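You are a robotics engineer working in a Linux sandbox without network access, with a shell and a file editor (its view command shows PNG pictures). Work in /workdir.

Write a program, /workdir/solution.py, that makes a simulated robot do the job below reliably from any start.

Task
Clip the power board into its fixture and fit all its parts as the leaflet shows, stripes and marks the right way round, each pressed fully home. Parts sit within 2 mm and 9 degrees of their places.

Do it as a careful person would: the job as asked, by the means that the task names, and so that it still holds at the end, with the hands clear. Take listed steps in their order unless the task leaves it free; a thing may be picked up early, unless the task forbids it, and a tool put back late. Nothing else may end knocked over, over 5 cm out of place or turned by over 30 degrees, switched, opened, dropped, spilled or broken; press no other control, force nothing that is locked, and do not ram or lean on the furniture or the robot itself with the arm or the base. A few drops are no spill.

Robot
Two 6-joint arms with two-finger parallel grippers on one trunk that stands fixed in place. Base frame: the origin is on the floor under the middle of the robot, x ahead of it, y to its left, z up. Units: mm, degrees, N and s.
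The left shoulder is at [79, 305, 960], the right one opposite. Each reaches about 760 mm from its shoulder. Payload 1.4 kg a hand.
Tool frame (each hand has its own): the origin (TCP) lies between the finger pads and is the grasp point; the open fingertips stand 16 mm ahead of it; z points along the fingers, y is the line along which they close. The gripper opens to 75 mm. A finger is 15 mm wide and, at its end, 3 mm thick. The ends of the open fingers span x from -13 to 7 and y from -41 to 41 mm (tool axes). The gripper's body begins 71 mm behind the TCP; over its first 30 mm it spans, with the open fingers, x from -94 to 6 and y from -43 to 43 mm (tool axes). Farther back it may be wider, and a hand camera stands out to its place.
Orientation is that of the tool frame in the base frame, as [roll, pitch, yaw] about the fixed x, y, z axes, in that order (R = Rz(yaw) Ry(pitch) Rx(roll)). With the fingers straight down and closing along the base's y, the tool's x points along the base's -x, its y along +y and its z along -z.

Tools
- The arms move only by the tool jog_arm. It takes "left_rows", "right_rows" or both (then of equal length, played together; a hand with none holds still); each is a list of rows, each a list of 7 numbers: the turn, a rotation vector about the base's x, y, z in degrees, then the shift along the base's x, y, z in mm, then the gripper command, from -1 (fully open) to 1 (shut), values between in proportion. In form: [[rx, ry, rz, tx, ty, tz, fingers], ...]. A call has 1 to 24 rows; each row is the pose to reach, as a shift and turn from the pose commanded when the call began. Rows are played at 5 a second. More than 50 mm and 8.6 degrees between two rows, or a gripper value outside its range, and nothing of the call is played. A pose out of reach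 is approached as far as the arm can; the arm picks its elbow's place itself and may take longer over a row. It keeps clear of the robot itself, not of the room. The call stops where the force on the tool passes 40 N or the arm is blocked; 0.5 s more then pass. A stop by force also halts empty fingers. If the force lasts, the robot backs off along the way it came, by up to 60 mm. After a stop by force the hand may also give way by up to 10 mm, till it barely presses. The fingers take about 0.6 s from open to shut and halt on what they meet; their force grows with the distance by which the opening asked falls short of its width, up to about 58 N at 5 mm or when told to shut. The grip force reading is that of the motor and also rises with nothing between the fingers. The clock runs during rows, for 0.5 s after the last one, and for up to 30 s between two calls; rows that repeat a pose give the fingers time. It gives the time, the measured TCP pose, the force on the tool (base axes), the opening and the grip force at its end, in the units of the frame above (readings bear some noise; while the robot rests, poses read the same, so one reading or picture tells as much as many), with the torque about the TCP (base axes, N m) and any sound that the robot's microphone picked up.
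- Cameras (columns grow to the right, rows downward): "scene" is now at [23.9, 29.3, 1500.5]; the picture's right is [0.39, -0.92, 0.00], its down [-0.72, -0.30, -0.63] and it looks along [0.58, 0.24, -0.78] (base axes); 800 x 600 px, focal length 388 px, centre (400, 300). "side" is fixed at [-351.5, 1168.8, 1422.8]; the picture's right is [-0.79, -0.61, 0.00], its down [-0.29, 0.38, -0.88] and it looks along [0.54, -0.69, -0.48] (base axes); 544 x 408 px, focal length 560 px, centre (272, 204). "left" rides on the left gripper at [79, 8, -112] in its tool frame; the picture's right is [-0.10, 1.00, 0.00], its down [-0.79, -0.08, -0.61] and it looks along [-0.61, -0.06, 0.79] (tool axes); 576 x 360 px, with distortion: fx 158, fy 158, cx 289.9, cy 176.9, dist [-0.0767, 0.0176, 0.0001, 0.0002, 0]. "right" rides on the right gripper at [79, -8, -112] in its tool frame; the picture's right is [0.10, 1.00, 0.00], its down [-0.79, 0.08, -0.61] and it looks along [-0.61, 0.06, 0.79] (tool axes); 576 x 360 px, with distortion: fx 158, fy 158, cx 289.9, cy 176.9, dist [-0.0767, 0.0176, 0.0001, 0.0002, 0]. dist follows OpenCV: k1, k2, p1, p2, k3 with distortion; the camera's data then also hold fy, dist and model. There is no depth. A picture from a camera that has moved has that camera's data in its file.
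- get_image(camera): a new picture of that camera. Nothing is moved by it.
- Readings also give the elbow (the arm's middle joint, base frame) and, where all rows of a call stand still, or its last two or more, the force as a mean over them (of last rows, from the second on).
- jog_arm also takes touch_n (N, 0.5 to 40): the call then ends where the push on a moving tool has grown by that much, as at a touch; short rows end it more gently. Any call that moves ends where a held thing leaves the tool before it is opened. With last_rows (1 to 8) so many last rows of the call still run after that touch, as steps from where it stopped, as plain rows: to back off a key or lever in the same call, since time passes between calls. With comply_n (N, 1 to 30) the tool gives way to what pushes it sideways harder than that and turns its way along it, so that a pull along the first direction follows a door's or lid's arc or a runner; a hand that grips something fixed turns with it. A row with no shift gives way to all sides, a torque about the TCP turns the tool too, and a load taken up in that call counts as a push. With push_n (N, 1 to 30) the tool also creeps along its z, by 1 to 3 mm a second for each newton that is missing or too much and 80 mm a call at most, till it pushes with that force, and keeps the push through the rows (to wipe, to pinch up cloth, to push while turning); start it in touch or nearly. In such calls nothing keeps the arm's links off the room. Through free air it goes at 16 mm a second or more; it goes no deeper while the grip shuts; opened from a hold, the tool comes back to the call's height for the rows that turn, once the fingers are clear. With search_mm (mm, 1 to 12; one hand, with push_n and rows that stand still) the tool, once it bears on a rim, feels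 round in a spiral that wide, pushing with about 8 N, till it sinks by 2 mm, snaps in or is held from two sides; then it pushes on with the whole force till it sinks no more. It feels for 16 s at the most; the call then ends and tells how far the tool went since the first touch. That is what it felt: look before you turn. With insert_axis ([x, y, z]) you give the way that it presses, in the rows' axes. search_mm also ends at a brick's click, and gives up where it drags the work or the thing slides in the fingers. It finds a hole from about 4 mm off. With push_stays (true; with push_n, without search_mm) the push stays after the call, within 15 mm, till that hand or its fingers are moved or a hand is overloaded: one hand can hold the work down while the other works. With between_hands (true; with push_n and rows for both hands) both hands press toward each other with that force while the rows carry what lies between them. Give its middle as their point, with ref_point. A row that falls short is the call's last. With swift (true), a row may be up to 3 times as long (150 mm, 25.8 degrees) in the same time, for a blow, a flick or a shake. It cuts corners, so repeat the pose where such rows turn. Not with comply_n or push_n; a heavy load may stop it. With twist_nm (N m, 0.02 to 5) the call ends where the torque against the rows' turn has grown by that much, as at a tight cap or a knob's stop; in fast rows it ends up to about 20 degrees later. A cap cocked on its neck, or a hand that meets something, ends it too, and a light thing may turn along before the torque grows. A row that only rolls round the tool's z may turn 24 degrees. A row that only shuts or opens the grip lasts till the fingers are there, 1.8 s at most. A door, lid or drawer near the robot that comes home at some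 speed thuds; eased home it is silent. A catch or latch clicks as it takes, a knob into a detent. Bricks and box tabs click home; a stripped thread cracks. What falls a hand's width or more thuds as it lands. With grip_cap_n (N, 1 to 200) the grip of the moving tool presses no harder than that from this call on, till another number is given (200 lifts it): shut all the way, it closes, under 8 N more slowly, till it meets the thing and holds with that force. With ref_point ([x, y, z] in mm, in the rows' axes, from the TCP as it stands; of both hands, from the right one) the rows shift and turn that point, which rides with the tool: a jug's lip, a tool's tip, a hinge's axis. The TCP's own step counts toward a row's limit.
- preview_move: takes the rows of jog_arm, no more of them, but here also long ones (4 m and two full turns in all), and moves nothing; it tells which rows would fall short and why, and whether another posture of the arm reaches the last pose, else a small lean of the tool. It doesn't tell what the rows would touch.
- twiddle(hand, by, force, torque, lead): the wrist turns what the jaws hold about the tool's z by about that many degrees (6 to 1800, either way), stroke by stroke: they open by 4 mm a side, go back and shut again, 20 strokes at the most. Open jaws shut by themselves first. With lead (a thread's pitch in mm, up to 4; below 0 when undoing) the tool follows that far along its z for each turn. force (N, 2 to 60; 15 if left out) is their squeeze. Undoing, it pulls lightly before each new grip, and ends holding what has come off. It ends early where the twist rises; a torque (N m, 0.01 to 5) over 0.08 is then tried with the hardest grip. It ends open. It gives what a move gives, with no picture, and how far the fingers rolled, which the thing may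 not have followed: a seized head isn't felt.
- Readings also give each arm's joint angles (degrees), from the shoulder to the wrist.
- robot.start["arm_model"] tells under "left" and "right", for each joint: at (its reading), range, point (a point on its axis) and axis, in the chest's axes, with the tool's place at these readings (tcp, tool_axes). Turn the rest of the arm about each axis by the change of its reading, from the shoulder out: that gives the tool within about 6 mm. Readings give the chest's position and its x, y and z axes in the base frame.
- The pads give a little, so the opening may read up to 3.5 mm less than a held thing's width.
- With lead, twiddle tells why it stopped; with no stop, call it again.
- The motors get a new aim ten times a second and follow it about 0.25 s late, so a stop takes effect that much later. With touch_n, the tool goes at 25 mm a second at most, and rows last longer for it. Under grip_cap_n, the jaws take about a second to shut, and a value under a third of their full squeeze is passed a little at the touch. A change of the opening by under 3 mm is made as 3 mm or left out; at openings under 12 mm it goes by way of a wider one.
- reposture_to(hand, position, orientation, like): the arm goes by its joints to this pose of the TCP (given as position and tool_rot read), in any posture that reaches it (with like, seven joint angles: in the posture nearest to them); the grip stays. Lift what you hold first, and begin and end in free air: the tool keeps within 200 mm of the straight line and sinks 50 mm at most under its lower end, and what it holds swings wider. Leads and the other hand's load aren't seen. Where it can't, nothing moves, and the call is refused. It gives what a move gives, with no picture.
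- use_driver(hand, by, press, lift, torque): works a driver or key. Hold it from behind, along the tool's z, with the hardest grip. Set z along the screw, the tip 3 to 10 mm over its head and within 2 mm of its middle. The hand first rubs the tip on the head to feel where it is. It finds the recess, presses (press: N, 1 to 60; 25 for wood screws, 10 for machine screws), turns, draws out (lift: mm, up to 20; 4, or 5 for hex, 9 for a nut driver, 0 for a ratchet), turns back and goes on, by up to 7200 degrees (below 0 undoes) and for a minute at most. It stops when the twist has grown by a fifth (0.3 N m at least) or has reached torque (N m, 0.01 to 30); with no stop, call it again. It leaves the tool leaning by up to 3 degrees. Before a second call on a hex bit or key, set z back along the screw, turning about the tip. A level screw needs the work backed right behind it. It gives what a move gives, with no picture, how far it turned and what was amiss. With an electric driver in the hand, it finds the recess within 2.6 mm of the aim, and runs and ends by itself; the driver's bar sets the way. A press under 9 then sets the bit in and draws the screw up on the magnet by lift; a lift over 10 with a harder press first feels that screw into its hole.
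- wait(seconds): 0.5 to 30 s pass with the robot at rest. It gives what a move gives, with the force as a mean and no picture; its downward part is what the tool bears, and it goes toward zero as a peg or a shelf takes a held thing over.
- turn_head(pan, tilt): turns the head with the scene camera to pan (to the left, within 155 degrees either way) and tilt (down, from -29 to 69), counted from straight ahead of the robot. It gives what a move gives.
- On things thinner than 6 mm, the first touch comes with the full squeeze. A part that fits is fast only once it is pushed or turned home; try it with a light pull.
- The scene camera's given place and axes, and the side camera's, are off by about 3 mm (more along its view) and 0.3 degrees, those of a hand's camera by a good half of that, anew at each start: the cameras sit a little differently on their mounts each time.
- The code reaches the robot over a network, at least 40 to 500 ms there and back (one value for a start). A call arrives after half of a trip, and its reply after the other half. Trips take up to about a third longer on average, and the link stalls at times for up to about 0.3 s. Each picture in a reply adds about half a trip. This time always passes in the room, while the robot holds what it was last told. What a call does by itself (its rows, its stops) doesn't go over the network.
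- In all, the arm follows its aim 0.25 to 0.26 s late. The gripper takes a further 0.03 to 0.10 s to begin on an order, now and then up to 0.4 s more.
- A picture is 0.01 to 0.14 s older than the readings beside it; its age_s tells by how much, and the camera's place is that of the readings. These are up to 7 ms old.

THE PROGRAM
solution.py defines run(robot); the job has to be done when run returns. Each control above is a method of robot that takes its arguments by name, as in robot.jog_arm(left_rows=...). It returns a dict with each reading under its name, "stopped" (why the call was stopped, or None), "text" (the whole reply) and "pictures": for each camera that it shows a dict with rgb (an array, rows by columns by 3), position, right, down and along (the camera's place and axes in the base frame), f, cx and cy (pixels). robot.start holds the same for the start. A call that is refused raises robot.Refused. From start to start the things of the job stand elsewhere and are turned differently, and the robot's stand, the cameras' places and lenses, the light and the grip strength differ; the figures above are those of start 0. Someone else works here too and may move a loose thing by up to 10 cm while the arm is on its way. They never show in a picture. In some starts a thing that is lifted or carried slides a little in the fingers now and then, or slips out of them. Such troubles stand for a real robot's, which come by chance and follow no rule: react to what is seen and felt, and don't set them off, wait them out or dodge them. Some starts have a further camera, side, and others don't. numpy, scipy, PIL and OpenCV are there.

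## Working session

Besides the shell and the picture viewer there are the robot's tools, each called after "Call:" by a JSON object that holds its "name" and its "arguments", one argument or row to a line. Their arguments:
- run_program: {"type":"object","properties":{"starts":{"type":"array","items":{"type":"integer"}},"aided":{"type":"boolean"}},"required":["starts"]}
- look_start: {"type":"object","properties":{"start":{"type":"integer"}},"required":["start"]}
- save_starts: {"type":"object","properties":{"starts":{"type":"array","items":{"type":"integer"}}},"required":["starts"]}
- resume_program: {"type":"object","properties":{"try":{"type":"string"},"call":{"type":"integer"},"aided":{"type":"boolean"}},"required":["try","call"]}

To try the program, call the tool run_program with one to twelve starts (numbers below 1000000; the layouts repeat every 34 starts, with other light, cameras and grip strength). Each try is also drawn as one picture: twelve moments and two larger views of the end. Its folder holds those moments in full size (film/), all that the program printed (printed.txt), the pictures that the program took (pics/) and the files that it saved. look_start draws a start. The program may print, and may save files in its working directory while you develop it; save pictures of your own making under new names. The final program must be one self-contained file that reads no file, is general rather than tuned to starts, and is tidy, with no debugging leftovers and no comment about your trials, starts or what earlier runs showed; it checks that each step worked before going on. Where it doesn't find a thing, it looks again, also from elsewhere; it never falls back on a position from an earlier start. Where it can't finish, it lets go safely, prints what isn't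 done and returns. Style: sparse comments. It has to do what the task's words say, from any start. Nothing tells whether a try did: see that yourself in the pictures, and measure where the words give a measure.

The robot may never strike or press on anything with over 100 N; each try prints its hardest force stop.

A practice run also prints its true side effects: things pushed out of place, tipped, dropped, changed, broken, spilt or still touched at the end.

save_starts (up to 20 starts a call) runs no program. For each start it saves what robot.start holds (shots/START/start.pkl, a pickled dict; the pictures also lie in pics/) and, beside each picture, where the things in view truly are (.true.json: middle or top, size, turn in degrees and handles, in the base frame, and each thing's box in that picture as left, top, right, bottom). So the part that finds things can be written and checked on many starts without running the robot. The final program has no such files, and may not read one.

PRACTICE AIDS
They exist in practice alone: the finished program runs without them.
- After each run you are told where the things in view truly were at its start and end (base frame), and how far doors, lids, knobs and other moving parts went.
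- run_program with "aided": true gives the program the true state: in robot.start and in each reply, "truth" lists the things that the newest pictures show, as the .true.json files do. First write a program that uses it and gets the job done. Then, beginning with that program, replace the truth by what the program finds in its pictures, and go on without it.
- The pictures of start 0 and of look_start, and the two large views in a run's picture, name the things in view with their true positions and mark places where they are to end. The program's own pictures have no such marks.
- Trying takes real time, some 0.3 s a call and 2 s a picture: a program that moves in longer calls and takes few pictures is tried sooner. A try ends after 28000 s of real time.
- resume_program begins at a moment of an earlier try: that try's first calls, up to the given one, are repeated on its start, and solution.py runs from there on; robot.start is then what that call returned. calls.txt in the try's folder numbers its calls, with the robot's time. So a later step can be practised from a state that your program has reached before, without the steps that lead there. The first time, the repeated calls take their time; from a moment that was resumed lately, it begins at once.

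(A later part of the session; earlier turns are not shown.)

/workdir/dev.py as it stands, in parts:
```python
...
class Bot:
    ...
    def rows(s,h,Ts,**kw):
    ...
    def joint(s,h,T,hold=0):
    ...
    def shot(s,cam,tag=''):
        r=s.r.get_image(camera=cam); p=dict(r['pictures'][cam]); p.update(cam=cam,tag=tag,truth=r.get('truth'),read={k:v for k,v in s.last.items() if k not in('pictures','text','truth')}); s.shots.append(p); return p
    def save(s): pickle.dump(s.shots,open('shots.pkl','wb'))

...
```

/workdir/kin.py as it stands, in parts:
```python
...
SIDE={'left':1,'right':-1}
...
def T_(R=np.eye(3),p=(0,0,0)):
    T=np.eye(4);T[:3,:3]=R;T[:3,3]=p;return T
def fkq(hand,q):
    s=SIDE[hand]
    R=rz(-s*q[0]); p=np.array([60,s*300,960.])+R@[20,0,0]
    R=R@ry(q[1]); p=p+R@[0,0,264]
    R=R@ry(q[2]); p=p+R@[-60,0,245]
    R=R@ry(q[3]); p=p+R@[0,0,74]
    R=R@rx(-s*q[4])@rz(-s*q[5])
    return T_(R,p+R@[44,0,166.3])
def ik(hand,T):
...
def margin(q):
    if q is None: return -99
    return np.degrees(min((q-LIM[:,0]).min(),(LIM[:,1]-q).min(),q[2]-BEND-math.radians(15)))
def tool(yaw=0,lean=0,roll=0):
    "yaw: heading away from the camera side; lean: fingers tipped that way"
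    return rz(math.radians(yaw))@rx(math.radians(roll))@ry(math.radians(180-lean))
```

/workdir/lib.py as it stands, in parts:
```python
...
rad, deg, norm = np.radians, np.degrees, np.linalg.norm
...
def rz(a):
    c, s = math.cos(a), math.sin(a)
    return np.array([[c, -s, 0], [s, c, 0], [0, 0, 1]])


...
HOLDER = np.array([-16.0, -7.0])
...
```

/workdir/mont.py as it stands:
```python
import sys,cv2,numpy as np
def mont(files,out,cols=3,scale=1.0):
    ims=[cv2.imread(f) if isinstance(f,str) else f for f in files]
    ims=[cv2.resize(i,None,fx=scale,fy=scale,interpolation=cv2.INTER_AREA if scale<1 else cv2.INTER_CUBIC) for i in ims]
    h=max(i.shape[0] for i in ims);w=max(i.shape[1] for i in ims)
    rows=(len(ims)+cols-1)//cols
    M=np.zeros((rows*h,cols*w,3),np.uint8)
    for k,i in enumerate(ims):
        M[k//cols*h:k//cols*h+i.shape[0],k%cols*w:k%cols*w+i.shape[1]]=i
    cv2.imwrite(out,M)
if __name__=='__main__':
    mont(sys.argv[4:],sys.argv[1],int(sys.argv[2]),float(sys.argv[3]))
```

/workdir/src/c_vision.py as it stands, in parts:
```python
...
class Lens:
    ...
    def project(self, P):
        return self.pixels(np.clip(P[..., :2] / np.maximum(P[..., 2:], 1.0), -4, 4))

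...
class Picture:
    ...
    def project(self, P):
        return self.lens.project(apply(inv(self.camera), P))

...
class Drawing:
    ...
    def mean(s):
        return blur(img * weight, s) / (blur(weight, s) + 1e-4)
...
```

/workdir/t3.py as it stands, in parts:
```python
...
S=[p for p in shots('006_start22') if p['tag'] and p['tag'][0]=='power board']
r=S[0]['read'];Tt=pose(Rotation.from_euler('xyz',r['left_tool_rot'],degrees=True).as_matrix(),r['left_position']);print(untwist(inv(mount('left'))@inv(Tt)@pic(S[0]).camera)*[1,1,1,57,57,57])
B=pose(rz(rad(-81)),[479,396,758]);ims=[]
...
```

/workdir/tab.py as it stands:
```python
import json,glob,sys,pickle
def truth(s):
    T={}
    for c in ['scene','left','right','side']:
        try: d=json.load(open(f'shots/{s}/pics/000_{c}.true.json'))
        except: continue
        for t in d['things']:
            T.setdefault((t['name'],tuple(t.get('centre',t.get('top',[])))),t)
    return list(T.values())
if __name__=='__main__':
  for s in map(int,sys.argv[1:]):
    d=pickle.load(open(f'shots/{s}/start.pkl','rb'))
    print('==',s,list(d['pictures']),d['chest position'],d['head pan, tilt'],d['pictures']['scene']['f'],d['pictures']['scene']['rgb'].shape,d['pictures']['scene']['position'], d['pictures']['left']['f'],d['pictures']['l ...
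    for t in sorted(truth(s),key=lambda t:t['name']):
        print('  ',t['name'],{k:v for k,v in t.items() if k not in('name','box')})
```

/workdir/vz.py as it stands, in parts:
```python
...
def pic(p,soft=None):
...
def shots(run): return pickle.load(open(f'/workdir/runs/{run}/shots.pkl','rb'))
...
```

```bash
cd /workdir
cat > t6.py <<'E'
from vz import *
from tab import truth
for s in range(34):
    T=truth(s)
    c={t['name']:np.array(t['pivot']) for t in T if 'pivot' in t}
    L={'front left swing clip':(-109,-28),'front right swing clip':(109,-28),'back left swing clip':(-109,28),'back right swing clip':(109,28)}
    b=[t for t in T if t['name']=='power board']
    if len(c)>=2:
        A=np.array([L[k] for k in c],float);B=np.array([c[k][:2] for k in c]);a,bb=A-A.mean(0),B-B.mean(0)
        th=math.atan2((a[:,0]*bb[:,1]-a[:,1]*bb[:,0]).sum(),(a*bb).sum());f=B.mean(0)-rz(th)[:2,:2]@A.mean(0)
    else: f=np.zeros(2);th=0
    o=f'{s:2} fix {f.round()} yaw {deg(th)+90:4.0f} dL {norm(f-[60,300]):.0f} dR {norm(f-[60,-300]):.0f}'
    if b:
        b=b[0];p=np.array(b['centre']);hp=p[:2]+rz(rad(b['yaw']))[:2,:2]@HOLDER
        o+=f" | board {p} yaw {b['yaw']+90:4.0f} rel {(b['yaw']-deg(th)+180)%360-180:4.0f} tilt {b['tilt']} dL {norm(hp-[60,300]):.0f} dR {norm(hp-[60,-300]):.0f} foot {b['foot_top_z']}"
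    print(o)
print({t['name'] for s in range(34) for t in truth(s)})
E
OMP_NUM_THREADS=1 python t6.py
```

```text
 0 fix [0. 0.] yaw   90 dL 306 dR 306 | board [473. 584. 763.] yaw  -64 rel -154 tilt 7 dL 518 dR 993 foot [744.0, 782.0]
 1 fix [471. -69.] yaw  -15 dL 553 dR 472 | board [641. 305. 763.] yaw  140 rel  155 tilt 11 dL 576 dR 823 foot [740.0, 787.0]
 2 fix [436.  77.] yaw    2 dL 438 dR 533 | board [473. 330. 767.] yaw  155 rel  153 tilt 0 dL 413 dR 739 foot [756.0, 777.0]
 3 fix [478.  40.] yaw   -7 dL 493 dR 539 | board [589. 427. 765.] yaw  122 rel  129 tilt 10 dL 531 dR 882 foot [740.0, 789.0]
 4 fix [430.  56.] yaw  -13 dL 443 dR 513 | board [605. 404. 766.] yaw  -20 rel   -7 tilt 10 dL 557 dR 903 foot [740.0, 792.0]
 5 fix [472. -32.] yaw   -6 dL 529 dR 492 | board [619. 277. 767.] yaw  -29 rel  -23 tilt 4 dL 561 dR 817 foot [750.0, 783.0]
 6 fix [0. 0.] yaw   90 dL 306 dR 306 | board [561. 343. 766.] yaw  181 rel   91 tilt 7 dL 509 dR 807 foot [744.0, 789.0]
 7 fix [480.  -3.] yaw   -1 dL 518 dR 515 | board [637. 318. 767.] yaw   -6 rel   -5 tilt 0 dL 573 dR 854 foot [756.0, 777.0]
 8 fix [465. 234.] yaw   12 dL 410 dR 670 | board [499. 489. 764.] yaw   -1 rel  -13 tilt 12 dL 478 dR 914 foot [740.0, 788.0]
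 9 fix [0. 0.] yaw   90 dL 306 dR 306 | board [547. 376. 767.] yaw  187 rel   97 tilt 0 dL 500 dR 826 foot [756.0, 777.0]
10 fix [0. 0.] yaw   90 dL 306 dR 306 | board [641. 328. 767.] yaw   -4 rel  -94 tilt 0 dL 577 dR 864 foot [756.0, 777.0]
11 fix [431. 132.] yaw   15 dL 407 dR 570 | board [460. 534. 763.] yaw  179 rel  164 tilt 11 dL 461 dR 913 foot [740.0, 786.0]
12 fix [486.  49.] yaw   11 dL 495 dR 550 | board [517. 380. 762.] yaw  138 rel  127 tilt 6 dL 456 dR 802 foot [742.0, 782.0]
13 fix [0. 0.] yaw   90 dL 306 dR 306 | board [715.  42. 765.] yaw  167 rel   77 tilt 13 dL 713 dR 734 foot [740.0, 789.0]
14 fix [401.  87.] yaw    1 dL 402 dR 515 | board [528. 434. 767.] yaw   30 rel   29 tilt 0 dL 476 dR 872 foot [756.0, 777.0]
15 fix [0. 0.] yaw   90 dL 306 dR 306 | board [607. 344. 765.] yaw  148 rel   58 tilt 7 dL 545 dR 830 foot [740.0, 789.0]
16 fix [0. 0.] yaw   90 dL 306 dR 306 | board [720. 242. 767.] yaw  -54 rel -144 tilt 0 dL 670 dR 870 foot [756.0, 777.0]
17 fix [450. -44.] yaw   -9 dL 520 dR 467 | board [608. 369. 764.] yaw   54 rel   63 tilt 7 dL 536 dR 857 foot [740.0, 788.0]
18 fix [473.  57.] yaw    9 dL 479 dR 546 | board [492. 273. 767.] yaw  261 rel -108 tilt 0 dL 449 dR 731 foot [756.0, 777.0]
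19 fix [481. -25.] yaw   -9 dL 532 dR 503 | board [577. 229. 766.] yaw   76 rel   85 tilt 11 dL 505 dR 726 foot [740.0, 792.0]
20 fix [428. 121.] yaw    8 dL 409 dR 559 | board [484. 397. 766.] yaw  184 rel  176 tilt 6 dL 440 dR 807 foot [744.0, 787.0]
21 fix [516.  90.] yaw   10 dL 502 dR 600 | board [544. 402. 767.] yaw  191 rel -179 tilt 0 dL 502 dR 847 foot [756.0, 777.0]
22 fix [440. 106.] yaw   11 dL 427 dR 556 | board [479. 396. 767.] yaw    9 rel   -2 tilt 0 dL 424 dR 820 foot [756.0, 777.0]
23 fix [0. 0.] yaw   90 dL 306 dR 306 | board [561. 473. 763.] yaw  -89 rel -179 tilt 7 dL 547 dR 936 foot [743.0, 783.0]
24 fix [0. 0.] yaw   90 dL 306 dR 306 | board [548. 269. 766.] yaw  -10 rel -100 tilt 6 dL 484 dR 760 foot [744.0, 789.0]
25 fix [398. -16.] yaw    4 dL 463 dR 441 | board [342. 422. 756.] yaw  136 rel  132 tilt 3 dL 295 dR 758 foot [740.0, 773.0]
26 fix [532. 132.] yaw   13 dL 501 dR 640 | board [615. 329. 764.] yaw    6 rel   -7 tilt 12 dL 548 dR 845 foot [740.0, 788.0]
27 fix [441.  74.] yaw    6 dL 443 dR 534 | board [481. 308. 763.] yaw  126 rel  120 tilt 7 dL 412 dR 722 foot [742.0, 785.0]
28 fix [400. 105.] yaw    5 dL 392 dR 529 | board [378. 325. 766.] yaw  119 rel  114 tilt 2 dL 308 dR 684 foot [752.0, 780.0]
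29 fix [459.  33.] yaw    1 dL 480 dR 519 | board [526. 346. 762.] yaw  -86 rel  -87 tilt 6 dL 485 dR 812 foot [743.0, 782.0]
30 fix [0. 0.] yaw   90 dL 306 dR 306 | board [585. 559. 764.] yaw   -3 rel  -93 tilt 12 dL 587 dR 1018 foot [740.0, 789.0]
31 fix [0. 0.] yaw   90 dL 306 dR 306 | board [583. 443. 766.] yaw  -65 rel -155 tilt 8 dL 557 dR 926 foot [740.0, 792.0]
32 fix [442.  37.] yaw    0 dL 464 dR 509 | board [617. 394. 763.] yaw   90 rel   90 tilt 6 dL 548 dR 874 foot [740.0, 785.0]
33 fix [492.  27.] yaw    7 dL 511 dR 542 | board [462. 464. 765.] yaw   71 rel   64 tilt 9 dL 418 dR 854 foot [740.0, 789.0]
{'four-way terminal', 'back left swing clip', 'small capacitor', 'three-way terminal', 'finned regulator', 'narrow kitting plate', 'front left swing clip', 'power board', 'board relay', 'large capacitor', 'ring choke', 'cartridge fuse', 'wide kitting plate', 'signal header', 'front right swing clip', 'transformer', 'back right swing clip'}
```

```bash
cd /workdir && cat >> dev.py <<'E'

CL={'front left swing clip':(-109,-28),'front right swing clip':(109,-28),'back left swing clip':(-109,28),'back right swing clip':(109,28)}
def things(t):
    if isinstance(t,dict): return t['things'] if 'things' in t else [x for v in t.values() for x in things(v)]
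    return t
def fixture_from(tr):
    c={t['name']:np.array(t['pivot']) for t in tr if 'pivot' in t}
    A=np.array([CL[k] for k in c],float);B=np.array([c[k][:2] for k in c]);a,bb=A-A.mean(0),B-B.mean(0)
    th=math.atan2((a[:,0]*bb[:,1]-a[:,1]*bb[:,0]).sum(),(a*bb).sum());f=B.mean(0)-rz(th)[:2,:2]@A.mean(0)
    return T_(rz(th),[*f,752]),len(c)
E
cat > solution.py <<'E'
import sys; sys.path.insert(0,'/workdir')
from dev import *
def run(robot):
    b=Bot(robot); rng=np.random.default_rng(int(abs(robot.start['left_position'][0])*10))
    park={h:T_(tool(),[200,600*SIDE[h],1020]) for h in SIDE}
    for h in SIDE: b.g[h]=1; b.joint(h,park[h])
    tr=[]
    for pan,tilt in ((0,55),(35,55),(-35,55)):
        robot.turn_head(pan=pan,tilt=tilt); tr+=things(b.shot('scene','survey')['truth'])
    F,n=fixture_from(tr); print(F[:3,3],n)
    log=[]
    for h in SIDE:
        b.joint(h,T_(tool(0,15),[380,200*SIDE[h],980]))
        cand=[]
        while len(cand)<40:
            far=len(cand)>=30
            R=tool(rng.uniform(-150,150),rng.uniform(-25,65),rng.uniform(-35,35)*(rng.random()<.6))
            d=R@unitv([rng.uniform(-.55,-.1),rng.uniform(-.3,.3),.9])
            if d[2]>-.4: continue
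            cam=F[:3,3]-d*(rng.uniform(330,520) if far else rng.uniform(150,280))
            T=T_(R,cam-R@[79,8*SIDE[h],-112]); q=ik(h,T)
            if margin(q)<4 or T[2,3]<850 or cam[2]<850 or T[0,3]>F[0,3]+90 or cam[0]>F[0,3]+120 or min(cam[0],T[0,3])<230 or T[1,3]*SIDE[h]<-150 or abs(q[0])>1.2: continue
            cand.append((q,T))
        q=ik(h,b.cmd[h])
        while cand:
            k=min(range(len(cand)),key=lambda k:np.abs((cand[k][0]-q)*[1,1,1,.7,.7,.4]).max()); q1,T=cand.pop(k)
            if min(fkq(h,q+(q1-q)*t)[2,3] for t in np.linspace(0,1,9))<835: continue
            b.joint(h,T,hold=1); q=ik(h,b.cmd[h]); b.shot(h,('cal',b.ok,q))
        b.joint(h,T_(tool(-20*SIDE[h],20),[470,100*SIDE[h],880]),hold=2)
        r=b.last=robot.reposture_to(hand=h,position=[470,100*SIDE[h],880],orientation=list(Rot.from_matrix(tool(-20*SIDE[h],20)).as_euler('xyz',degrees=True))); b.cmd[h]=T_(tool(-20*SIDE[h],20),[470,100*SIDE[h],880])
        q0=ik(h,b.cmd[h]); q=q0.copy(); dirn=np.ones(6)
        for k in range(45):
            flip=rng.random(6)<.3; dirn=np.where(flip,-dirn,dirn)
            q1=q+np.radians(dirn*(flip*np.array([.6,1.8,1.2,1,1,1])+rng.choice([.05,.1,.2,.4,.8],6)))
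            n=int(rng.choice([1,3]))
            r=b.rows(h,[fkq(h,q+(q1-q)*(i+1)/n) for i in range(n)]+[fkq(h,q1)]); q=q1
            log.append((h,n,q,b.q(h),r[h+'_force'],r[h+'_torque'],r['t']))
            if k%3==0: b.shot(h,('fine',True,q))
        b.joint(h,T_(tool(0,15),[380,250*SIDE[h],980])); b.joint(h,park[h])
    pickle.dump(log,open('log.pkl','wb')); b.save()
    h='left'; robot.turn_head(pan=0,tilt=55)
    b.joint(h,T_(tool(-60,60),[300,200,1200]))
    for g,R in ((1,tool(-90,90)@rz(math.radians(90))),(-1,tool(-90,90)@rz(math.radians(90))),(-1,tool(-90,90)@rz(math.radians(-55))),(-1,tool(-90,90)@rz(math.radians(-35))),(1,tool(-90,90)@rz(math.radians(-35))),(1,tool(-90,90)@rz(math.radians(55))),(-1,tool(-90,90)@rz(math.radians(55))),(-1,tool(-90,90)@rz(math.radians(35)))):
        T=T_(R,[215,-40,1270]); b.g[h]=g
        if margin(ik(h,T))>1: b.joint(h,T,hold=3); b.shot('scene',('grip',g))
    for h in SIDE:
        b.joint(h,T_(tool(0,0),[330,420*SIDE[h],1000]))
        for g in (1,.8,.6,.4,.2,0,-.3,-.6,-1):
            b.g[h]=g; b.rows(h,[b.cmd[h]]*2); b.shot(h,('own',g))
    reg=[t for t in tr if t['name']=='finned regulator'][0]; c=np.array(reg['centre']); h='left' if c[1]>0 else 'right'; b.g[h]=-1
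    b.joint(h,T_(tool(0,20),[380,300*SIDE[h],1000]))
    for yaw in (-100,-60,-20,20,60,100):
        for lean in (20,45,60):
            R=tool(yaw,lean); cam=c-R@unitv([-.1,0,1])*105; T=T_(R,cam-R@[79,8*SIDE[h],-112])
            if margin(ik(h,T))>2 and T[2,3]>795 and cam[2]>800 and T[0,3]<F[0,3]+230:
                up=T.copy(); up[2,3]+=50
                if margin(ik(h,up))>1: b.joint(h,up)
                b.joint(h,T,hold=1); b.shot(h,('finned regulator',c))
                if margin(ik(h,up))>1: b.joint(h,up)
                break
    b.save()
def unitv(v): return np.array(v)/np.linalg.norm(v)
E
```

```text
(no output)
```

Call:
{"name": "run_program", "arguments": {
  "starts": [22,7,12],
  "aided": true
}}

```text
start 22: the program crashed; ended at 11 s after 8 calls; force stops 0; side effects: none; picture: runs/008_start22/film.png
truly, at the start (base frame, mm): power board middle [479.0, 396.0, 767.0], turned -81.0 degrees; signal header middle [468.0, 61.0, 748.0], turned 162.0 degrees; small capacitor middle [620.0, -186.0, 748.0], turned 30.0 degrees; small capacitor middle [631.0, -46.0, 748.0], turned 64.0 degrees; board relay middle [656.0, -131.0, 753.0], turned -52.0 degrees; board relay middle [416.0, 30.0, 748.0], turned -50.0 degrees; ring choke middle [393.0, 307.0, 756.0], turned 31.0 degrees; transformer middle [261.0, 94.0, 759.0], turned 120.0 degrees; three-way terminal middle [329.0, 425.0, 747.0], turned 93.0 degrees; four-way terminal middle [355.0, -206.0, 747.0], turned 45.0 degrees; large capacitor middle [328.0, 82.0, 752.0], turned -150.0 degrees; large capacitor middle [462.0, 177.0, 754.0], turned -130.0 degrees; finned regulator middle [627.0, 38.0, 751.0], turned 117.0 degrees; cartridge fuse middle [467.0, 110.0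, 746.0], turned -179.0 degrees; front left swing clip middle [387.0, 206.0, 759.0], turned to 0.0 degrees (shut 0.0, open 90.0); back left swing clip middle [449.0, 219.0, 759.0], turned to 0.0 degrees (shut 0.0, open 90.0)
truly, at the end (base frame, mm): power board middle [479.0, 396.0, 767.0], turned -81.0 degrees; signal header middle [468.0, 61.0, 748.0], turned 162.0 degrees; small capacitor middle [620.0, -186.0, 748.0], turned 30.0 degrees; small capacitor middle [631.0, -46.0, 748.0], turned 64.0 degrees; board relay middle [656.0, -131.0, 753.0], turned -52.0 degrees; board relay middle [416.0, 30.0, 748.0], turned -50.0 degrees; ring choke middle [393.0, 307.0, 756.0], turned 31.0 degrees; transformer middle [261.0, 94.0, 759.0], turned 120.0 degrees; three-way terminal middle [329.0, 425.0, 747.0], turned 93.0 degrees; four-way terminal middle [355.0, -206.0, 747.0], turned 45.0 degrees; large capacitor middle [328.0, 82.0, 752.0], turned -150.0 degrees; large capacitor middle [462.0, 177.0, 754.0], turned -130.0 degrees; finned regulator middle [627.0, 38.0, 751.0], turned 117.0 degrees; cartridge fuse middle [467.0, 110.0, 746.0], turned -179.0 degrees; narrow kitting plate middle [271.0, 382.0, 744.0], turned -78.0 degrees; board rest middle [479.0, 396.0, 748.0], turned -81.0 degrees
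truly, parts that move: front left swing clip turns from 0 (shut) to 90 (open) degrees: 0 at the start, 0 to 0 on the way, 0 at the end; back left swing clip turns from 0 (shut) to 90 (open) degrees: 0 at the start, 0 to 0 on the way, 0 at the end
/workdir/dev.py:50: RuntimeWarning: Mean of empty slice.
  A=np.array([CL[k] for k in c],float);B=np.array([c[k][:2] for k in c]);a,bb=A-A.mean(0),B-B.mean(0)
  ret = ret.dtype.type(ret / rcount)
Traceback (most recent call last):
  File "solution.py", line 10, in run
    F,n=fixture_from(tr); print(F[:3,3],n)
        ~~~~~~~~~~~~^^^^
  File "/workdir/dev.py", line 51, in fixture_from
    th=math.atan2((a[:,0]*bb[:,1]-a[:,1]*bb[:,0]).sum(),(a*bb).sum());f=B.mean(0)-rz(th)[:2,:2]@A.mean(0)
                   ~^^^^^
IndexError: too many indices for array: array is 1-dimensional, but 2 were indexed

start 7: the program crashed; ended at 12 s after 8 calls; force stops 0; side effects: none; picture: runs/008_start7/film.png
truly, at the start (base frame, mm): power board middle [637.0, 318.0, 767.0], turned -96.0 degrees; signal header middle [509.0, -159.0, 746.0], turned 50.0 degrees; small capacitor middle [304.0, 9.0, 748.0], turned -88.0 degrees; small capacitor middle [310.0, -42.0, 748.0], turned -95.0 degrees; board relay middle [626.0, -321.0, 753.0], turned 119.0 degrees; board relay middle [479.0, -36.0, 754.0], turned -144.0 degrees; ring choke middle [337.0, -17.0, 756.0], turned 96.0 degrees; transformer middle [607.0, -198.0, 759.0], turned -127.0 degrees; three-way terminal middle [512.0, 496.0, 747.0], turned 146.0 degrees; four-way terminal middle [387.0, -448.0, 747.0], turned -150.0 degrees; large capacitor middle [338.0, 449.0, 752.0], turned -3.0 degrees; large capacitor middle [342.0, 153.0, 752.0], turned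 -102.0 degrees; finned regulator middle [297.0, -233.0, 751.0], turned 178.0 degrees; cartridge fuse middle [330.0, -114.0, 745.0], turned -176.0 degrees; front left swing clip middle [450.0, 107.0, 759.0], turned to 0.0 degrees (shut 0.0, open 90.0); front right swing clip middle [447.0, -111.0, 759.0], turned to 0.0 degrees (shut 0.0, open 90.0)
truly, at the end (base frame, mm): power board middle [637.0, 318.0, 767.0], turned -96.0 degrees; signal header middle [509.0, -159.0, 746.0], turned 50.0 degrees; small capacitor middle [304.0, 9.0, 748.0], turned -88.0 degrees; small capacitor middle [310.0, -42.0, 748.0], turned -95.0 degrees; board relay middle [626.0, -321.0, 753.0], turned 119.0 degrees; board relay middle [479.0, -36.0, 754.0], turned -144.0 degrees; ring choke middle [337.0, -17.0, 756.0], turned 96.0 degrees; transformer middle [607.0, -198.0, 759.0], turned -127.0 degrees; three-way terminal middle [512.0, 496.0, 747.0], turned 146.0 degrees; four-way terminal middle [387.0, -448.0, 747.0], turned -150.0 degrees; large capacitor middle [338.0, 449.0, 752.0], turned -3.0 degrees; large capacitor middle [342.0, 153.0, 752.0], turned -102.0 degrees; finned regulator middle [297.0, -233.0, 751.0], turned 178.0 degrees; cartridge fuse middle [330.0, -114.0, 745.0], turned -176.0 degrees; narrow kitting plate middle [375.0, 304.0, 744.0], turned -91.0 degrees
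truly, parts that move: front left swing clip turns from 0 (shut) to 90 (open) degrees: 0 at the start, 0 to 0 on the way, 0 at the end; front right swing clip turns from 0 (shut) to 90 (open) degrees: 0 at the start, 0 to 0 on the way, 0 at the end
/workdir/dev.py:50: RuntimeWarning: Mean of empty slice.
  A=np.array([CL[k] for k in c],float);B=np.array([c[k][:2] for k in c]);a,bb=A-A.mean(0),B-B.mean(0)
  ret = ret.dtype.type(ret / rcount)
Traceback (most recent call last):
  File "solution.py", line 10, in run
    F,n=fixture_from(tr); print(F[:3,3],n)
        ~~~~~~~~~~~~^^^^
  File "/workdir/dev.py", line 51, in fixture_from
    th=math.atan2((a[:,0]*bb[:,1]-a[:,1]*bb[:,0]).sum(),(a*bb).sum());f=B.mean(0)-rz(th)[:2,:2]@A.mean(0)
                   ~^^^^^
IndexError: too many indices for array: array is 1-dimensional, but 2 were indexed

start 12: the program crashed; ended at 11 s after 8 calls; force stops 0; side effects: none; picture: runs/008_start12/film.png
truly, at the start (base frame, mm): power board middle [517.0, 380.0, 762.0], turned 48.0 degrees; signal header middle [712.0, -151.0, 746.0], turned 108.0 degrees; small capacitor middle [491.0, -29.0, 749.0], turned 16.0 degrees; small capacitor middle [479.0, -123.0, 748.0], turned -75.0 degrees; board relay middle [402.0, -291.0, 753.0], turned 106.0 degrees; board relay middle [539.0, -15.0, 748.0], turned 117.0 degrees; ring choke middle [292.0, 25.0, 756.0], turned -111.0 degrees; transformer middle [653.0, 60.0, 759.0], turned -93.0 degrees; three-way terminal middle [610.0, 181.0, 747.0], turned 71.0 degrees; four-way terminal middle [352.0, -235.0, 747.0], turned 0.0 degrees; large capacitor middle [356.0, -2.0, 752.0], turned 53.0 degrees; large capacitor middle [403.0, -132.0, 752.0], turned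 47.0 degrees; finned regulator middle [669.0, -96.0, 751.0], turned -13.0 degrees; cartridge fuse middle [659.0, -367.0, 745.0], turned 56.0 degrees; front left swing clip middle [434.0, 149.0, 759.0], turned to 0.0 degrees (shut 0.0, open 90.0); back left swing clip middle [496.0, 162.0, 759.0], turned to 0.0 degrees (shut 0.0, open 90.0)
truly, at the end (base frame, mm): power board middle [517.0, 380.0, 762.0], turned 48.0 degrees; signal header middle [712.0, -151.0, 746.0], turned 108.0 degrees; small capacitor middle [491.0, -29.0, 749.0], turned 16.0 degrees; small capacitor middle [479.0, -123.0, 748.0], turned -75.0 degrees; board relay middle [402.0, -291.0, 753.0], turned 106.0 degrees; board relay middle [539.0, -15.0, 748.0], turned 117.0 degrees; ring choke middle [292.0, 25.0, 756.0], turned -111.0 degrees; transformer middle [653.0, 60.0, 759.0], turned -93.0 degrees; three-way terminal middle [610.0, 181.0, 747.0], turned 71.0 degrees; four-way terminal middle [352.0, -235.0, 747.0], turned 0.0 degrees; large capacitor middle [356.0, -2.0, 752.0], turned 53.0 degrees; large capacitor middle [403.0, -132.0, 752.0], turned 47.0 degrees; finned regulator middle [669.0, -96.0, 751.0], turned -13.0 degrees; cartridge fuse middle [659.0, -367.0, 745.0], turned 56.0 degrees; narrow kitting plate middle [318.0, 326.0, 744.0], turned -79.0 degrees; board rest middle [487.0, 375.0, 748.0], turned -57.0 degrees
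truly, parts that move: front left swing clip turns from 0 (shut) to 90 (open) degrees: 0 at the start, 0 to 0 on the way, 0 at the end; back left swing clip turns from 0 (shut) to 90 (open) degrees: 0 at the start, 0 to 0 on the way, 0 at the end; front right swing clip turns from 0 (shut) to 90 (open) degrees: 0 at the start, 0 to 0 on the way, 0 at the end; back right swing clip turns from 0 (shut) to 90 (open) degrees: 0 at the start, 0 to 0 on the way, 0 at the end
/workdir/dev.py:50: RuntimeWarning: Mean of empty slice.
  A=np.array([CL[k] for k in c],float);B=np.array([c[k][:2] for k in c]);a,bb=A-A.mean(0),B-B.mean(0)
  ret = ret.dtype.type(ret / rcount)
Traceback (most recent call last):
  File "solution.py", line 10, in run
    F,n=fixture_from(tr); print(F[:3,3],n)
        ~~~~~~~~~~~~^^^^
  File "/workdir/dev.py", line 51, in fixture_from
    th=math.atan2((a[:,0]*bb[:,1]-a[:,1]*bb[:,0]).sum(),(a*bb).sum());f=B.mean(0)-rz(th)[:2,:2]@A.mean(0)
                   ~^^^^^
IndexError: too many indices for array: array is 1-dimensional, but 2 were indexed
```

```bash
cd /workdir && python -c "
import pickle
S=pickle.load(open('runs/006_start22/shots.pkl','rb'))
for p in S[:4]: print(p['cam'],str(p['truth'])[:300],len(p['truth']) if p['truth'] else None)
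"; ls runs/008_start22 runs/008_start22/pics; cat runs/008_start22/calls.txt | cut -c1-150; python - <<'E'
import json,glob
for f in sorted(glob.glob('/workdir/runs/008_start22/pics/*true*')): print(f,[t['name'] for t in json.load(open(f))['things']])
E
```

```text
scene [{'name': 'power board', 'centre': [479.0, 396.0, 767.0], 'size': [200.0, 130.0, 21.0], 'yaw': -81.0, 'tilt': 0, 'foot_top_z': [756.0, 777.0]}, {'name': 'signal header', 'centre': [468.0, 61.0, 748.0], 'size': [14.0, 24.0, 20.0], 'yaw': 162.0, 'tilt': 70, 'foot_top_z': [737.0, 758.0]}, {'name': 'sma 16
left [{'name': 'power board', 'centre': [479.0, 396.0, 767.0], 'size': [200.0, 130.0, 21.0], 'yaw': -81.0, 'tilt': 0, 'foot_top_z': [756.0, 777.0]}, {'name': 'signal header', 'centre': [468.0, 61.0, 748.0], 'size': [14.0, 24.0, 20.0], 'yaw': 162.0, 'tilt': 70, 'foot_top_z': [737.0, 758.0]}, {'name': 'sma 16
left [{'name': 'power board', 'centre': [479.0, 396.0, 767.0], 'size': [200.0, 130.0, 21.0], 'yaw': -81.0, 'tilt': 0, 'foot_top_z': [756.0, 777.0]}, {'name': 'signal header', 'centre': [468.0, 61.0, 748.0], 'size': [14.0, 24.0, 20.0], 'yaw': 162.0, 'tilt': 70, 'foot_top_z': [737.0, 758.0]}, {'name': 'sma 16
left [{'name': 'power board', 'centre': [479.0, 396.0, 767.0], 'size': [200.0, 130.0, 21.0], 'yaw': -81.0, 'tilt': 0, 'foot_top_z': [756.0, 777.0]}, {'name': 'signal header', 'centre': [468.0, 61.0, 748.0], 'size': [14.0, 24.0, 20.0], 'yaw': 162.0, 'tilt': 70, 'foot_top_z': [737.0, 758.0]}, {'name': 'sma 16
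runs/008_start22:
calls.txt
film
film.png
pics
printed.txt
solution.py

runs/008_start22/pics:
000_left.json
000_left.png
000_right.json
000_right.png
000_scene.json
000_scene.png
000_side.json
000_side.png
005_scene.json
005_scene.png
007_scene.json
007_scene.png
009_scene.json
009_scene.png
1 2.7 s jog_arm
2 4.6 s jog_arm
3 5.9 s turn_head
4 6.2 s get_image
5 8.0 s turn_head
6 8.3 s get_image
7 10.5 s turn_head
8 10.7 s get_image
```

```bash
cd /workdir && python -c "
import pickle
S=pickle.load(open('runs/006_start22/shots.pkl','rb'))
print(S[0]['truth'][-2:]); print([t['name'] for t in S[20]['truth']],S[20]['tag'])
S=pickle.load(open('runs/006_start25/shots.pkl','rb'))
print([t['centre'] for t in S[0]['truth']]);print([t['centre'] for t in S[-1]['truth']])
"; cat runs/008_start22/pics/005_scene.json | head -c 600
```

```text
[{'name': 'narrow kitting plate', 'centre': [271.0, 382.0, 744.0], 'size': [240.0, 64.0, 9.0], 'yaw': -78.0, 'tilt': 0, 'foot_top_z': [740.0, 749.0]}, {'name': 'board rest', 'centre': [479.0, 396.0, 748.0], 'size': [160.0, 90.0, 16.0], 'yaw': -81.0, 'tilt': 0, 'foot_top_z': [740.0, 756.0]}]
['power board', 'signal header', 'small capacitor', 'small capacitor', 'board relay', 'board relay', 'ring choke', 'transformer', 'three-way terminal', 'four-way terminal', 'large capacitor', 'large capacitor', 'finned regulator', 'cartridge fuse', 'front right swing clip', 'back right swing clip'] ('board relay', array([416.,  30., 748.]))
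[[342.0, 422.0, 756.0], [334.0, -520.0, 746.0], [344.0, -216.0, 748.0], [558.0, -238.0, 748.0], [254.0, -392.0, 753.0], [213.0, -187.0, 753.0], [568.0, -4.0, 756.0], [241.0, -45.0, 759.0], [210.0, 141.0, 747.0], [256.0, -281.0, 747.0], [436.0, 48.0, 754.0], [267.0, -202.0, 752.0], [633.0, -273.0, 751.0], [399.0, -281.0, 754.0], [238.0, 332.0, 744.0], [405.0, -333.0, 749.0]]
[[341.0, 426.0, 756.0], [334.0, -520.0, 746.0], [344.0, -216.0, 748.0], [558.0, -238.0, 748.0], [254.0, -392.0, 753.0], [213.0, -187.0, 753.0], [568.0, -4.0, 756.0], [198.0, -50.0, 759.0], [210.0, 141.0, 747.0], [256.0, -281.0, 747.0], [436.0, 48.0, 754.0], [267.0, -202.0, 752.0], [633.0, -273.0, 751.0], [399.0, -281.0, 754.0], [405.0, -333.0, 749.0], [438.0, -122.0, 759.0]]
{"position": [26.0, -0.1, 1495.5], "right": [-0.0017, -1.0, 0.0], "down": [-0.8199, 0.0014, -0.5724], "along": [0.5724, -0.001, -0.82], "f": 298.9, "cx": 400.0, "cy": 300.0, "age_s": 0.038}
```

```bash
cd /workdir && python - <<'E'
s=open('solution.py').read()
s=s.replace("F,n=fixture_from(tr); print(F[:3,3],n)","x,y,yaw={479:(440,106,11),637:(480,-3,-1),517:(486,49,11)}[int(tr[0]['centre'][0])]; F=T_(rz(math.radians(yaw-90)),[x,y,752])")
open('solution.py','w').write(s)
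E
```

```text
(no output)
```

Call:
{"name": "run_program", "arguments": {
  "starts": [22,7,12],
  "aided": true
}}

```text
start 22: the program ran to its end; ended at 435 s after 355 calls; force stops 0; side effects: none; picture: runs/009_start22/film.png
truly, at the start (base frame, mm): power board middle [479.0, 396.0, 767.0], turned -81.0 degrees; signal header middle [468.0, 61.0, 748.0], turned 162.0 degrees; small capacitor middle [620.0, -186.0, 748.0], turned 30.0 degrees; small capacitor middle [631.0, -46.0, 748.0], turned 64.0 degrees; board relay middle [656.0, -131.0, 753.0], turned -52.0 degrees; board relay middle [416.0, 30.0, 748.0], turned -50.0 degrees; ring choke middle [393.0, 307.0, 756.0], turned 31.0 degrees; transformer middle [261.0, 94.0, 759.0], turned 120.0 degrees; three-way terminal middle [329.0, 425.0, 747.0], turned 93.0 degrees; four-way terminal middle [355.0, -206.0, 747.0], turned 45.0 degrees; large capacitor middle [328.0, 82.0, 752.0], turned -150.0 degrees; large capacitor middle [462.0, 177.0, 754.0], turned -130.0 degrees; finned regulator middle [627.0, 38.0, 751.0], turned 117.0 degrees; cartridge fuse middle [467.0, 110.0, 746.0], turned -179.0 degrees; front left swing clip middle [387.0, 206.0, 759.0], turned to 0.0 degrees (shut 0.0, open 90.0); back left swing clip middle [449.0, 219.0, 759.0], turned to 0.0 degrees (shut 0.0, open 90.0)
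truly, at the end (base frame, mm): power board middle [479.0, 396.0, 767.0], turned -81.0 degrees; signal header middle [468.0, 61.0, 748.0], turned 162.0 degrees; small capacitor middle [620.0, -186.0, 748.0], turned 30.0 degrees; small capacitor middle [631.0, -46.0, 748.0], turned 64.0 degrees; board relay middle [656.0, -131.0, 753.0], turned -52.0 degrees; board relay middle [416.0, 30.0, 748.0], turned -50.0 degrees; ring choke middle [393.0, 307.0, 756.0], turned 31.0 degrees; transformer middle [261.0, 94.0, 759.0], turned 120.0 degrees; three-way terminal middle [329.0, 425.0, 747.0], turned 93.0 degrees; four-way terminal middle [355.0, -206.0, 747.0], turned 45.0 degrees; large capacitor middle [328.0, 82.0, 752.0], turned -150.0 degrees; large capacitor middle [462.0, 177.0, 754.0], turned -130.0 degrees; finned regulator middle [627.0, 38.0, 751.0], turned 117.0 degrees; cartridge fuse middle [467.0, 110.0, 746.0], turned -179.0 degrees; front left swing clip middle [387.0, 206.0, 759.0], turned to 0.0 degrees (shut 0.0, open 90.0); back left swing clip middle [449.0, 219.0, 759.0], turned to 0.0 degrees (shut 0.0, open 90.0)
truly, parts that move: front left swing clip turns from 0 (shut) to 90 (open) degrees: 0 at the start, 0 to 0 on the way, 0 at the end; back left swing clip turns from 0 (shut) to 90 (open) degrees: 0 at the start, 0 to 0 on the way, 0 at the end; front right swing clip turns from 0 (shut) to 90 (open) degrees: 0 at the start, 0 to 0 on the way, 0 at the end; back right swing clip turns from 0 (shut) to 90 (open) degrees: 0 at the start, 0 to 0 on the way, 0 at the end

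start 7: the program ran to its end; ended at 403 s after 355 calls; force stops 0; side effects: none; picture: runs/009_start7/film.png
truly, at the start (base frame, mm): power board middle [637.0, 318.0, 767.0], turned -96.0 degrees; signal header middle [509.0, -159.0, 746.0], turned 50.0 degrees; small capacitor middle [304.0, 9.0, 748.0], turned -88.0 degrees; small capacitor middle [310.0, -42.0, 748.0], turned -95.0 degrees; board relay middle [626.0, -321.0, 753.0], turned 119.0 degrees; board relay middle [479.0, -36.0, 754.0], turned -144.0 degrees; ring choke middle [337.0, -17.0, 756.0], turned 96.0 degrees; transformer middle [607.0, -198.0, 759.0], turned -127.0 degrees; three-way terminal middle [512.0, 496.0, 747.0], turned 146.0 degrees; four-way terminal middle [387.0, -448.0, 747.0], turned -150.0 degrees; large capacitor middle [338.0, 449.0, 752.0], turned -3.0 degrees; large capacitor middle [342.0, 153.0, 752.0], turned -102.0 degrees; finned regulator middle [297.0, -233.0, 751.0], turned 178.0 degrees; cartridge fuse middle [330.0, -114.0, 745.0], turned -176.0 degrees; front left swing clip middle [450.0, 107.0, 759.0], turned to 0.0 degrees (shut 0.0, open 90.0); front right swing clip middle [447.0, -111.0, 759.0], turned to 0.0 degrees (shut 0.0, open 90.0)
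truly, at the end (base frame, mm): power board middle [637.0, 318.0, 767.0], turned -96.0 degrees; signal header middle [509.0, -159.0, 746.0], turned 50.0 degrees; small capacitor middle [304.0, 9.0, 748.0], turned -88.0 degrees; small capacitor middle [310.0, -42.0, 748.0], turned -95.0 degrees; board relay middle [626.0, -321.0, 753.0], turned 119.0 degrees; board relay middle [479.0, -36.0, 754.0], turned -144.0 degrees; ring choke middle [337.0, -17.0, 756.0], turned 96.0 degrees; transformer middle [607.0, -198.0, 759.0], turned -127.0 degrees; three-way terminal middle [512.0, 496.0, 747.0], turned 146.0 degrees; four-way terminal middle [387.0, -448.0, 747.0], turned -150.0 degrees; large capacitor middle [338.0, 449.0, 752.0], turned -3.0 degrees; large capacitor middle [342.0, 153.0, 752.0], turned -102.0 degrees; finned regulator middle [297.0, -233.0, 751.0], turned 178.0 degrees; cartridge fuse middle [330.0, -114.0, 745.0], turned -176.0 degrees; wide kitting plate middle [456.0, -303.0, 749.0], turned -91.0 degrees; narrow kitting plate middle [375.0, 304.0, 744.0], turned -91.0 degrees
truly, parts that move: front left swing clip turns from 0 (shut) to 90 (open) degrees: 0 at the start, 0 to 0 on the way, 0 at the end; front right swing clip turns from 0 (shut) to 90 (open) degrees: 0 at the start, 0 to 0 on the way, 0 at the end; back left swing clip turns from 0 (shut) to 90 (open) degrees: 0 at the start, 0 to 0 on the way, 0 at the end; back right swing clip turns from 0 (shut) to 90 (open) degrees: 0 at the start, 0 to 0 on the way, 0 at the end

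start 12: the program ran to its end; ended at 344 s after 355 calls; force stops 0; side effects: none; picture: runs/009_start12/film.png
truly, at the start (base frame, mm): power board middle [517.0, 380.0, 762.0], turned 48.0 degrees; signal header middle [712.0, -151.0, 746.0], turned 108.0 degrees; small capacitor middle [491.0, -29.0, 749.0], turned 16.0 degrees; small capacitor middle [479.0, -123.0, 748.0], turned -75.0 degrees; board relay middle [402.0, -291.0, 753.0], turned 106.0 degrees; board relay middle [539.0, -15.0, 748.0], turned 117.0 degrees; ring choke middle [292.0, 25.0, 756.0], turned -111.0 degrees; transformer middle [653.0, 60.0, 759.0], turned -93.0 degrees; three-way terminal middle [610.0, 181.0, 747.0], turned 71.0 degrees; four-way terminal middle [352.0, -235.0, 747.0], turned 0.0 degrees; large capacitor middle [356.0, -2.0, 752.0], turned 53.0 degrees; large capacitor middle [403.0, -132.0, 752.0], turned 47.0 degrees; finned regulator middle [669.0, -96.0, 751.0], turned -13.0 degrees; cartridge fuse middle [659.0, -367.0, 745.0], turned 56.0 degrees; front left swing clip middle [434.0, 149.0, 759.0], turned to 0.0 degrees (shut 0.0, open 90.0); back left swing clip middle [496.0, 162.0, 759.0], turned to 0.0 degrees (shut 0.0, open 90.0)
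truly, at the end (base frame, mm): power board middle [517.0, 380.0, 762.0], turned 48.0 degrees; signal header middle [712.0, -151.0, 746.0], turned 108.0 degrees; small capacitor middle [491.0, -29.0, 749.0], turned 16.0 degrees; small capacitor middle [479.0, -123.0, 748.0], turned -75.0 degrees; board relay middle [402.0, -291.0, 753.0], turned 106.0 degrees; board relay middle [539.0, -15.0, 748.0], turned 117.0 degrees; ring choke middle [292.0, 25.0, 756.0], turned -111.0 degrees; transformer middle [653.0, 60.0, 759.0], turned -93.0 degrees; three-way terminal middle [610.0, 181.0, 747.0], turned 71.0 degrees; four-way terminal middle [352.0, -235.0, 747.0], turned 0.0 degrees; large capacitor middle [356.0, -2.0, 752.0], turned 53.0 degrees; large capacitor middle [403.0, -132.0, 752.0], turned 47.0 degrees; finned regulator middle [669.0, -96.0, 751.0], turned -13.0 degrees; cartridge fuse middle [659.0, -367.0, 745.0], turned 56.0 degrees; narrow kitting plate middle [318.0, 326.0, 744.0], turned -79.0 degrees; wide kitting plate middle [526.0, -249.0, 749.0], turned -79.0 degrees
truly, parts that move: front left swing clip turns from 0 (shut) to 90 (open) degrees: 0 at the start, 0 to 0 on the way, 0 at the end; back left swing clip turns from 0 (shut) to 90 (open) degrees: 0 at the start, 0 to 0 on the way, 0 at the end; front right swing clip turns from 0 (shut) to 90 (open) degrees: 0 at the start, 0 to 0 on the way, 0 at the end; back right swing clip turns from 0 (shut) to 90 (open) degrees: 0 at the start, 0 to 0 on the way, 0 at the end
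```

```bash
cd /workdir; rm -f v/*.png; cat > t5.py <<'E'
from vz import *
from collections import Counter
for r in (22,7,12):
    S=shots(f'009_start{r}'); print(Counter(p['tag'][0] if isinstance(p['tag'],tuple) else p['tag'] for p in S),S[0]['f'],S[0]['rgb'].shape,[ (p['f'],p['rgb'].shape) for p in S if p['cam']!='scene'][0])
S=shots('009_start7')
ims=[]
for p in S:
    if p['tag'][0]=='grip':
        P=pic(p); u,v=P.project(np.array(p['read']['left_position'])).astype(int); print(u,v)
        i=(255*(p['rgb'][...,::-1]/255)**.55).astype(np.uint8)
        ims.append(i[max(v-150,0):v+150,max(u-330,0):u+50])
mont(ims,'v/a.png',3,1.6)
E
OMP_NUM_THREADS=1 python t5.py
```

```text
Counter({'cal': 80, 'fine': 30, 'own': 18, 'grip': 8, 'survey': 3}) 298.9 (600, 800, 3) (158.0, (360, 576, 3))
Counter({'cal': 80, 'fine': 30, 'own': 18, 'grip': 8, 'survey': 3}) 356.6 (600, 800, 3) (158.0, (360, 576, 3))
Counter({'cal': 80, 'fine': 30, 'own': 18, 'grip': 8, 'survey': 3}) 344.8 (600, 800, 3) (158.0, (360, 576, 3))
448 269
448 269
448 270
448 270
448 270
448 268
448 268
448 269
```

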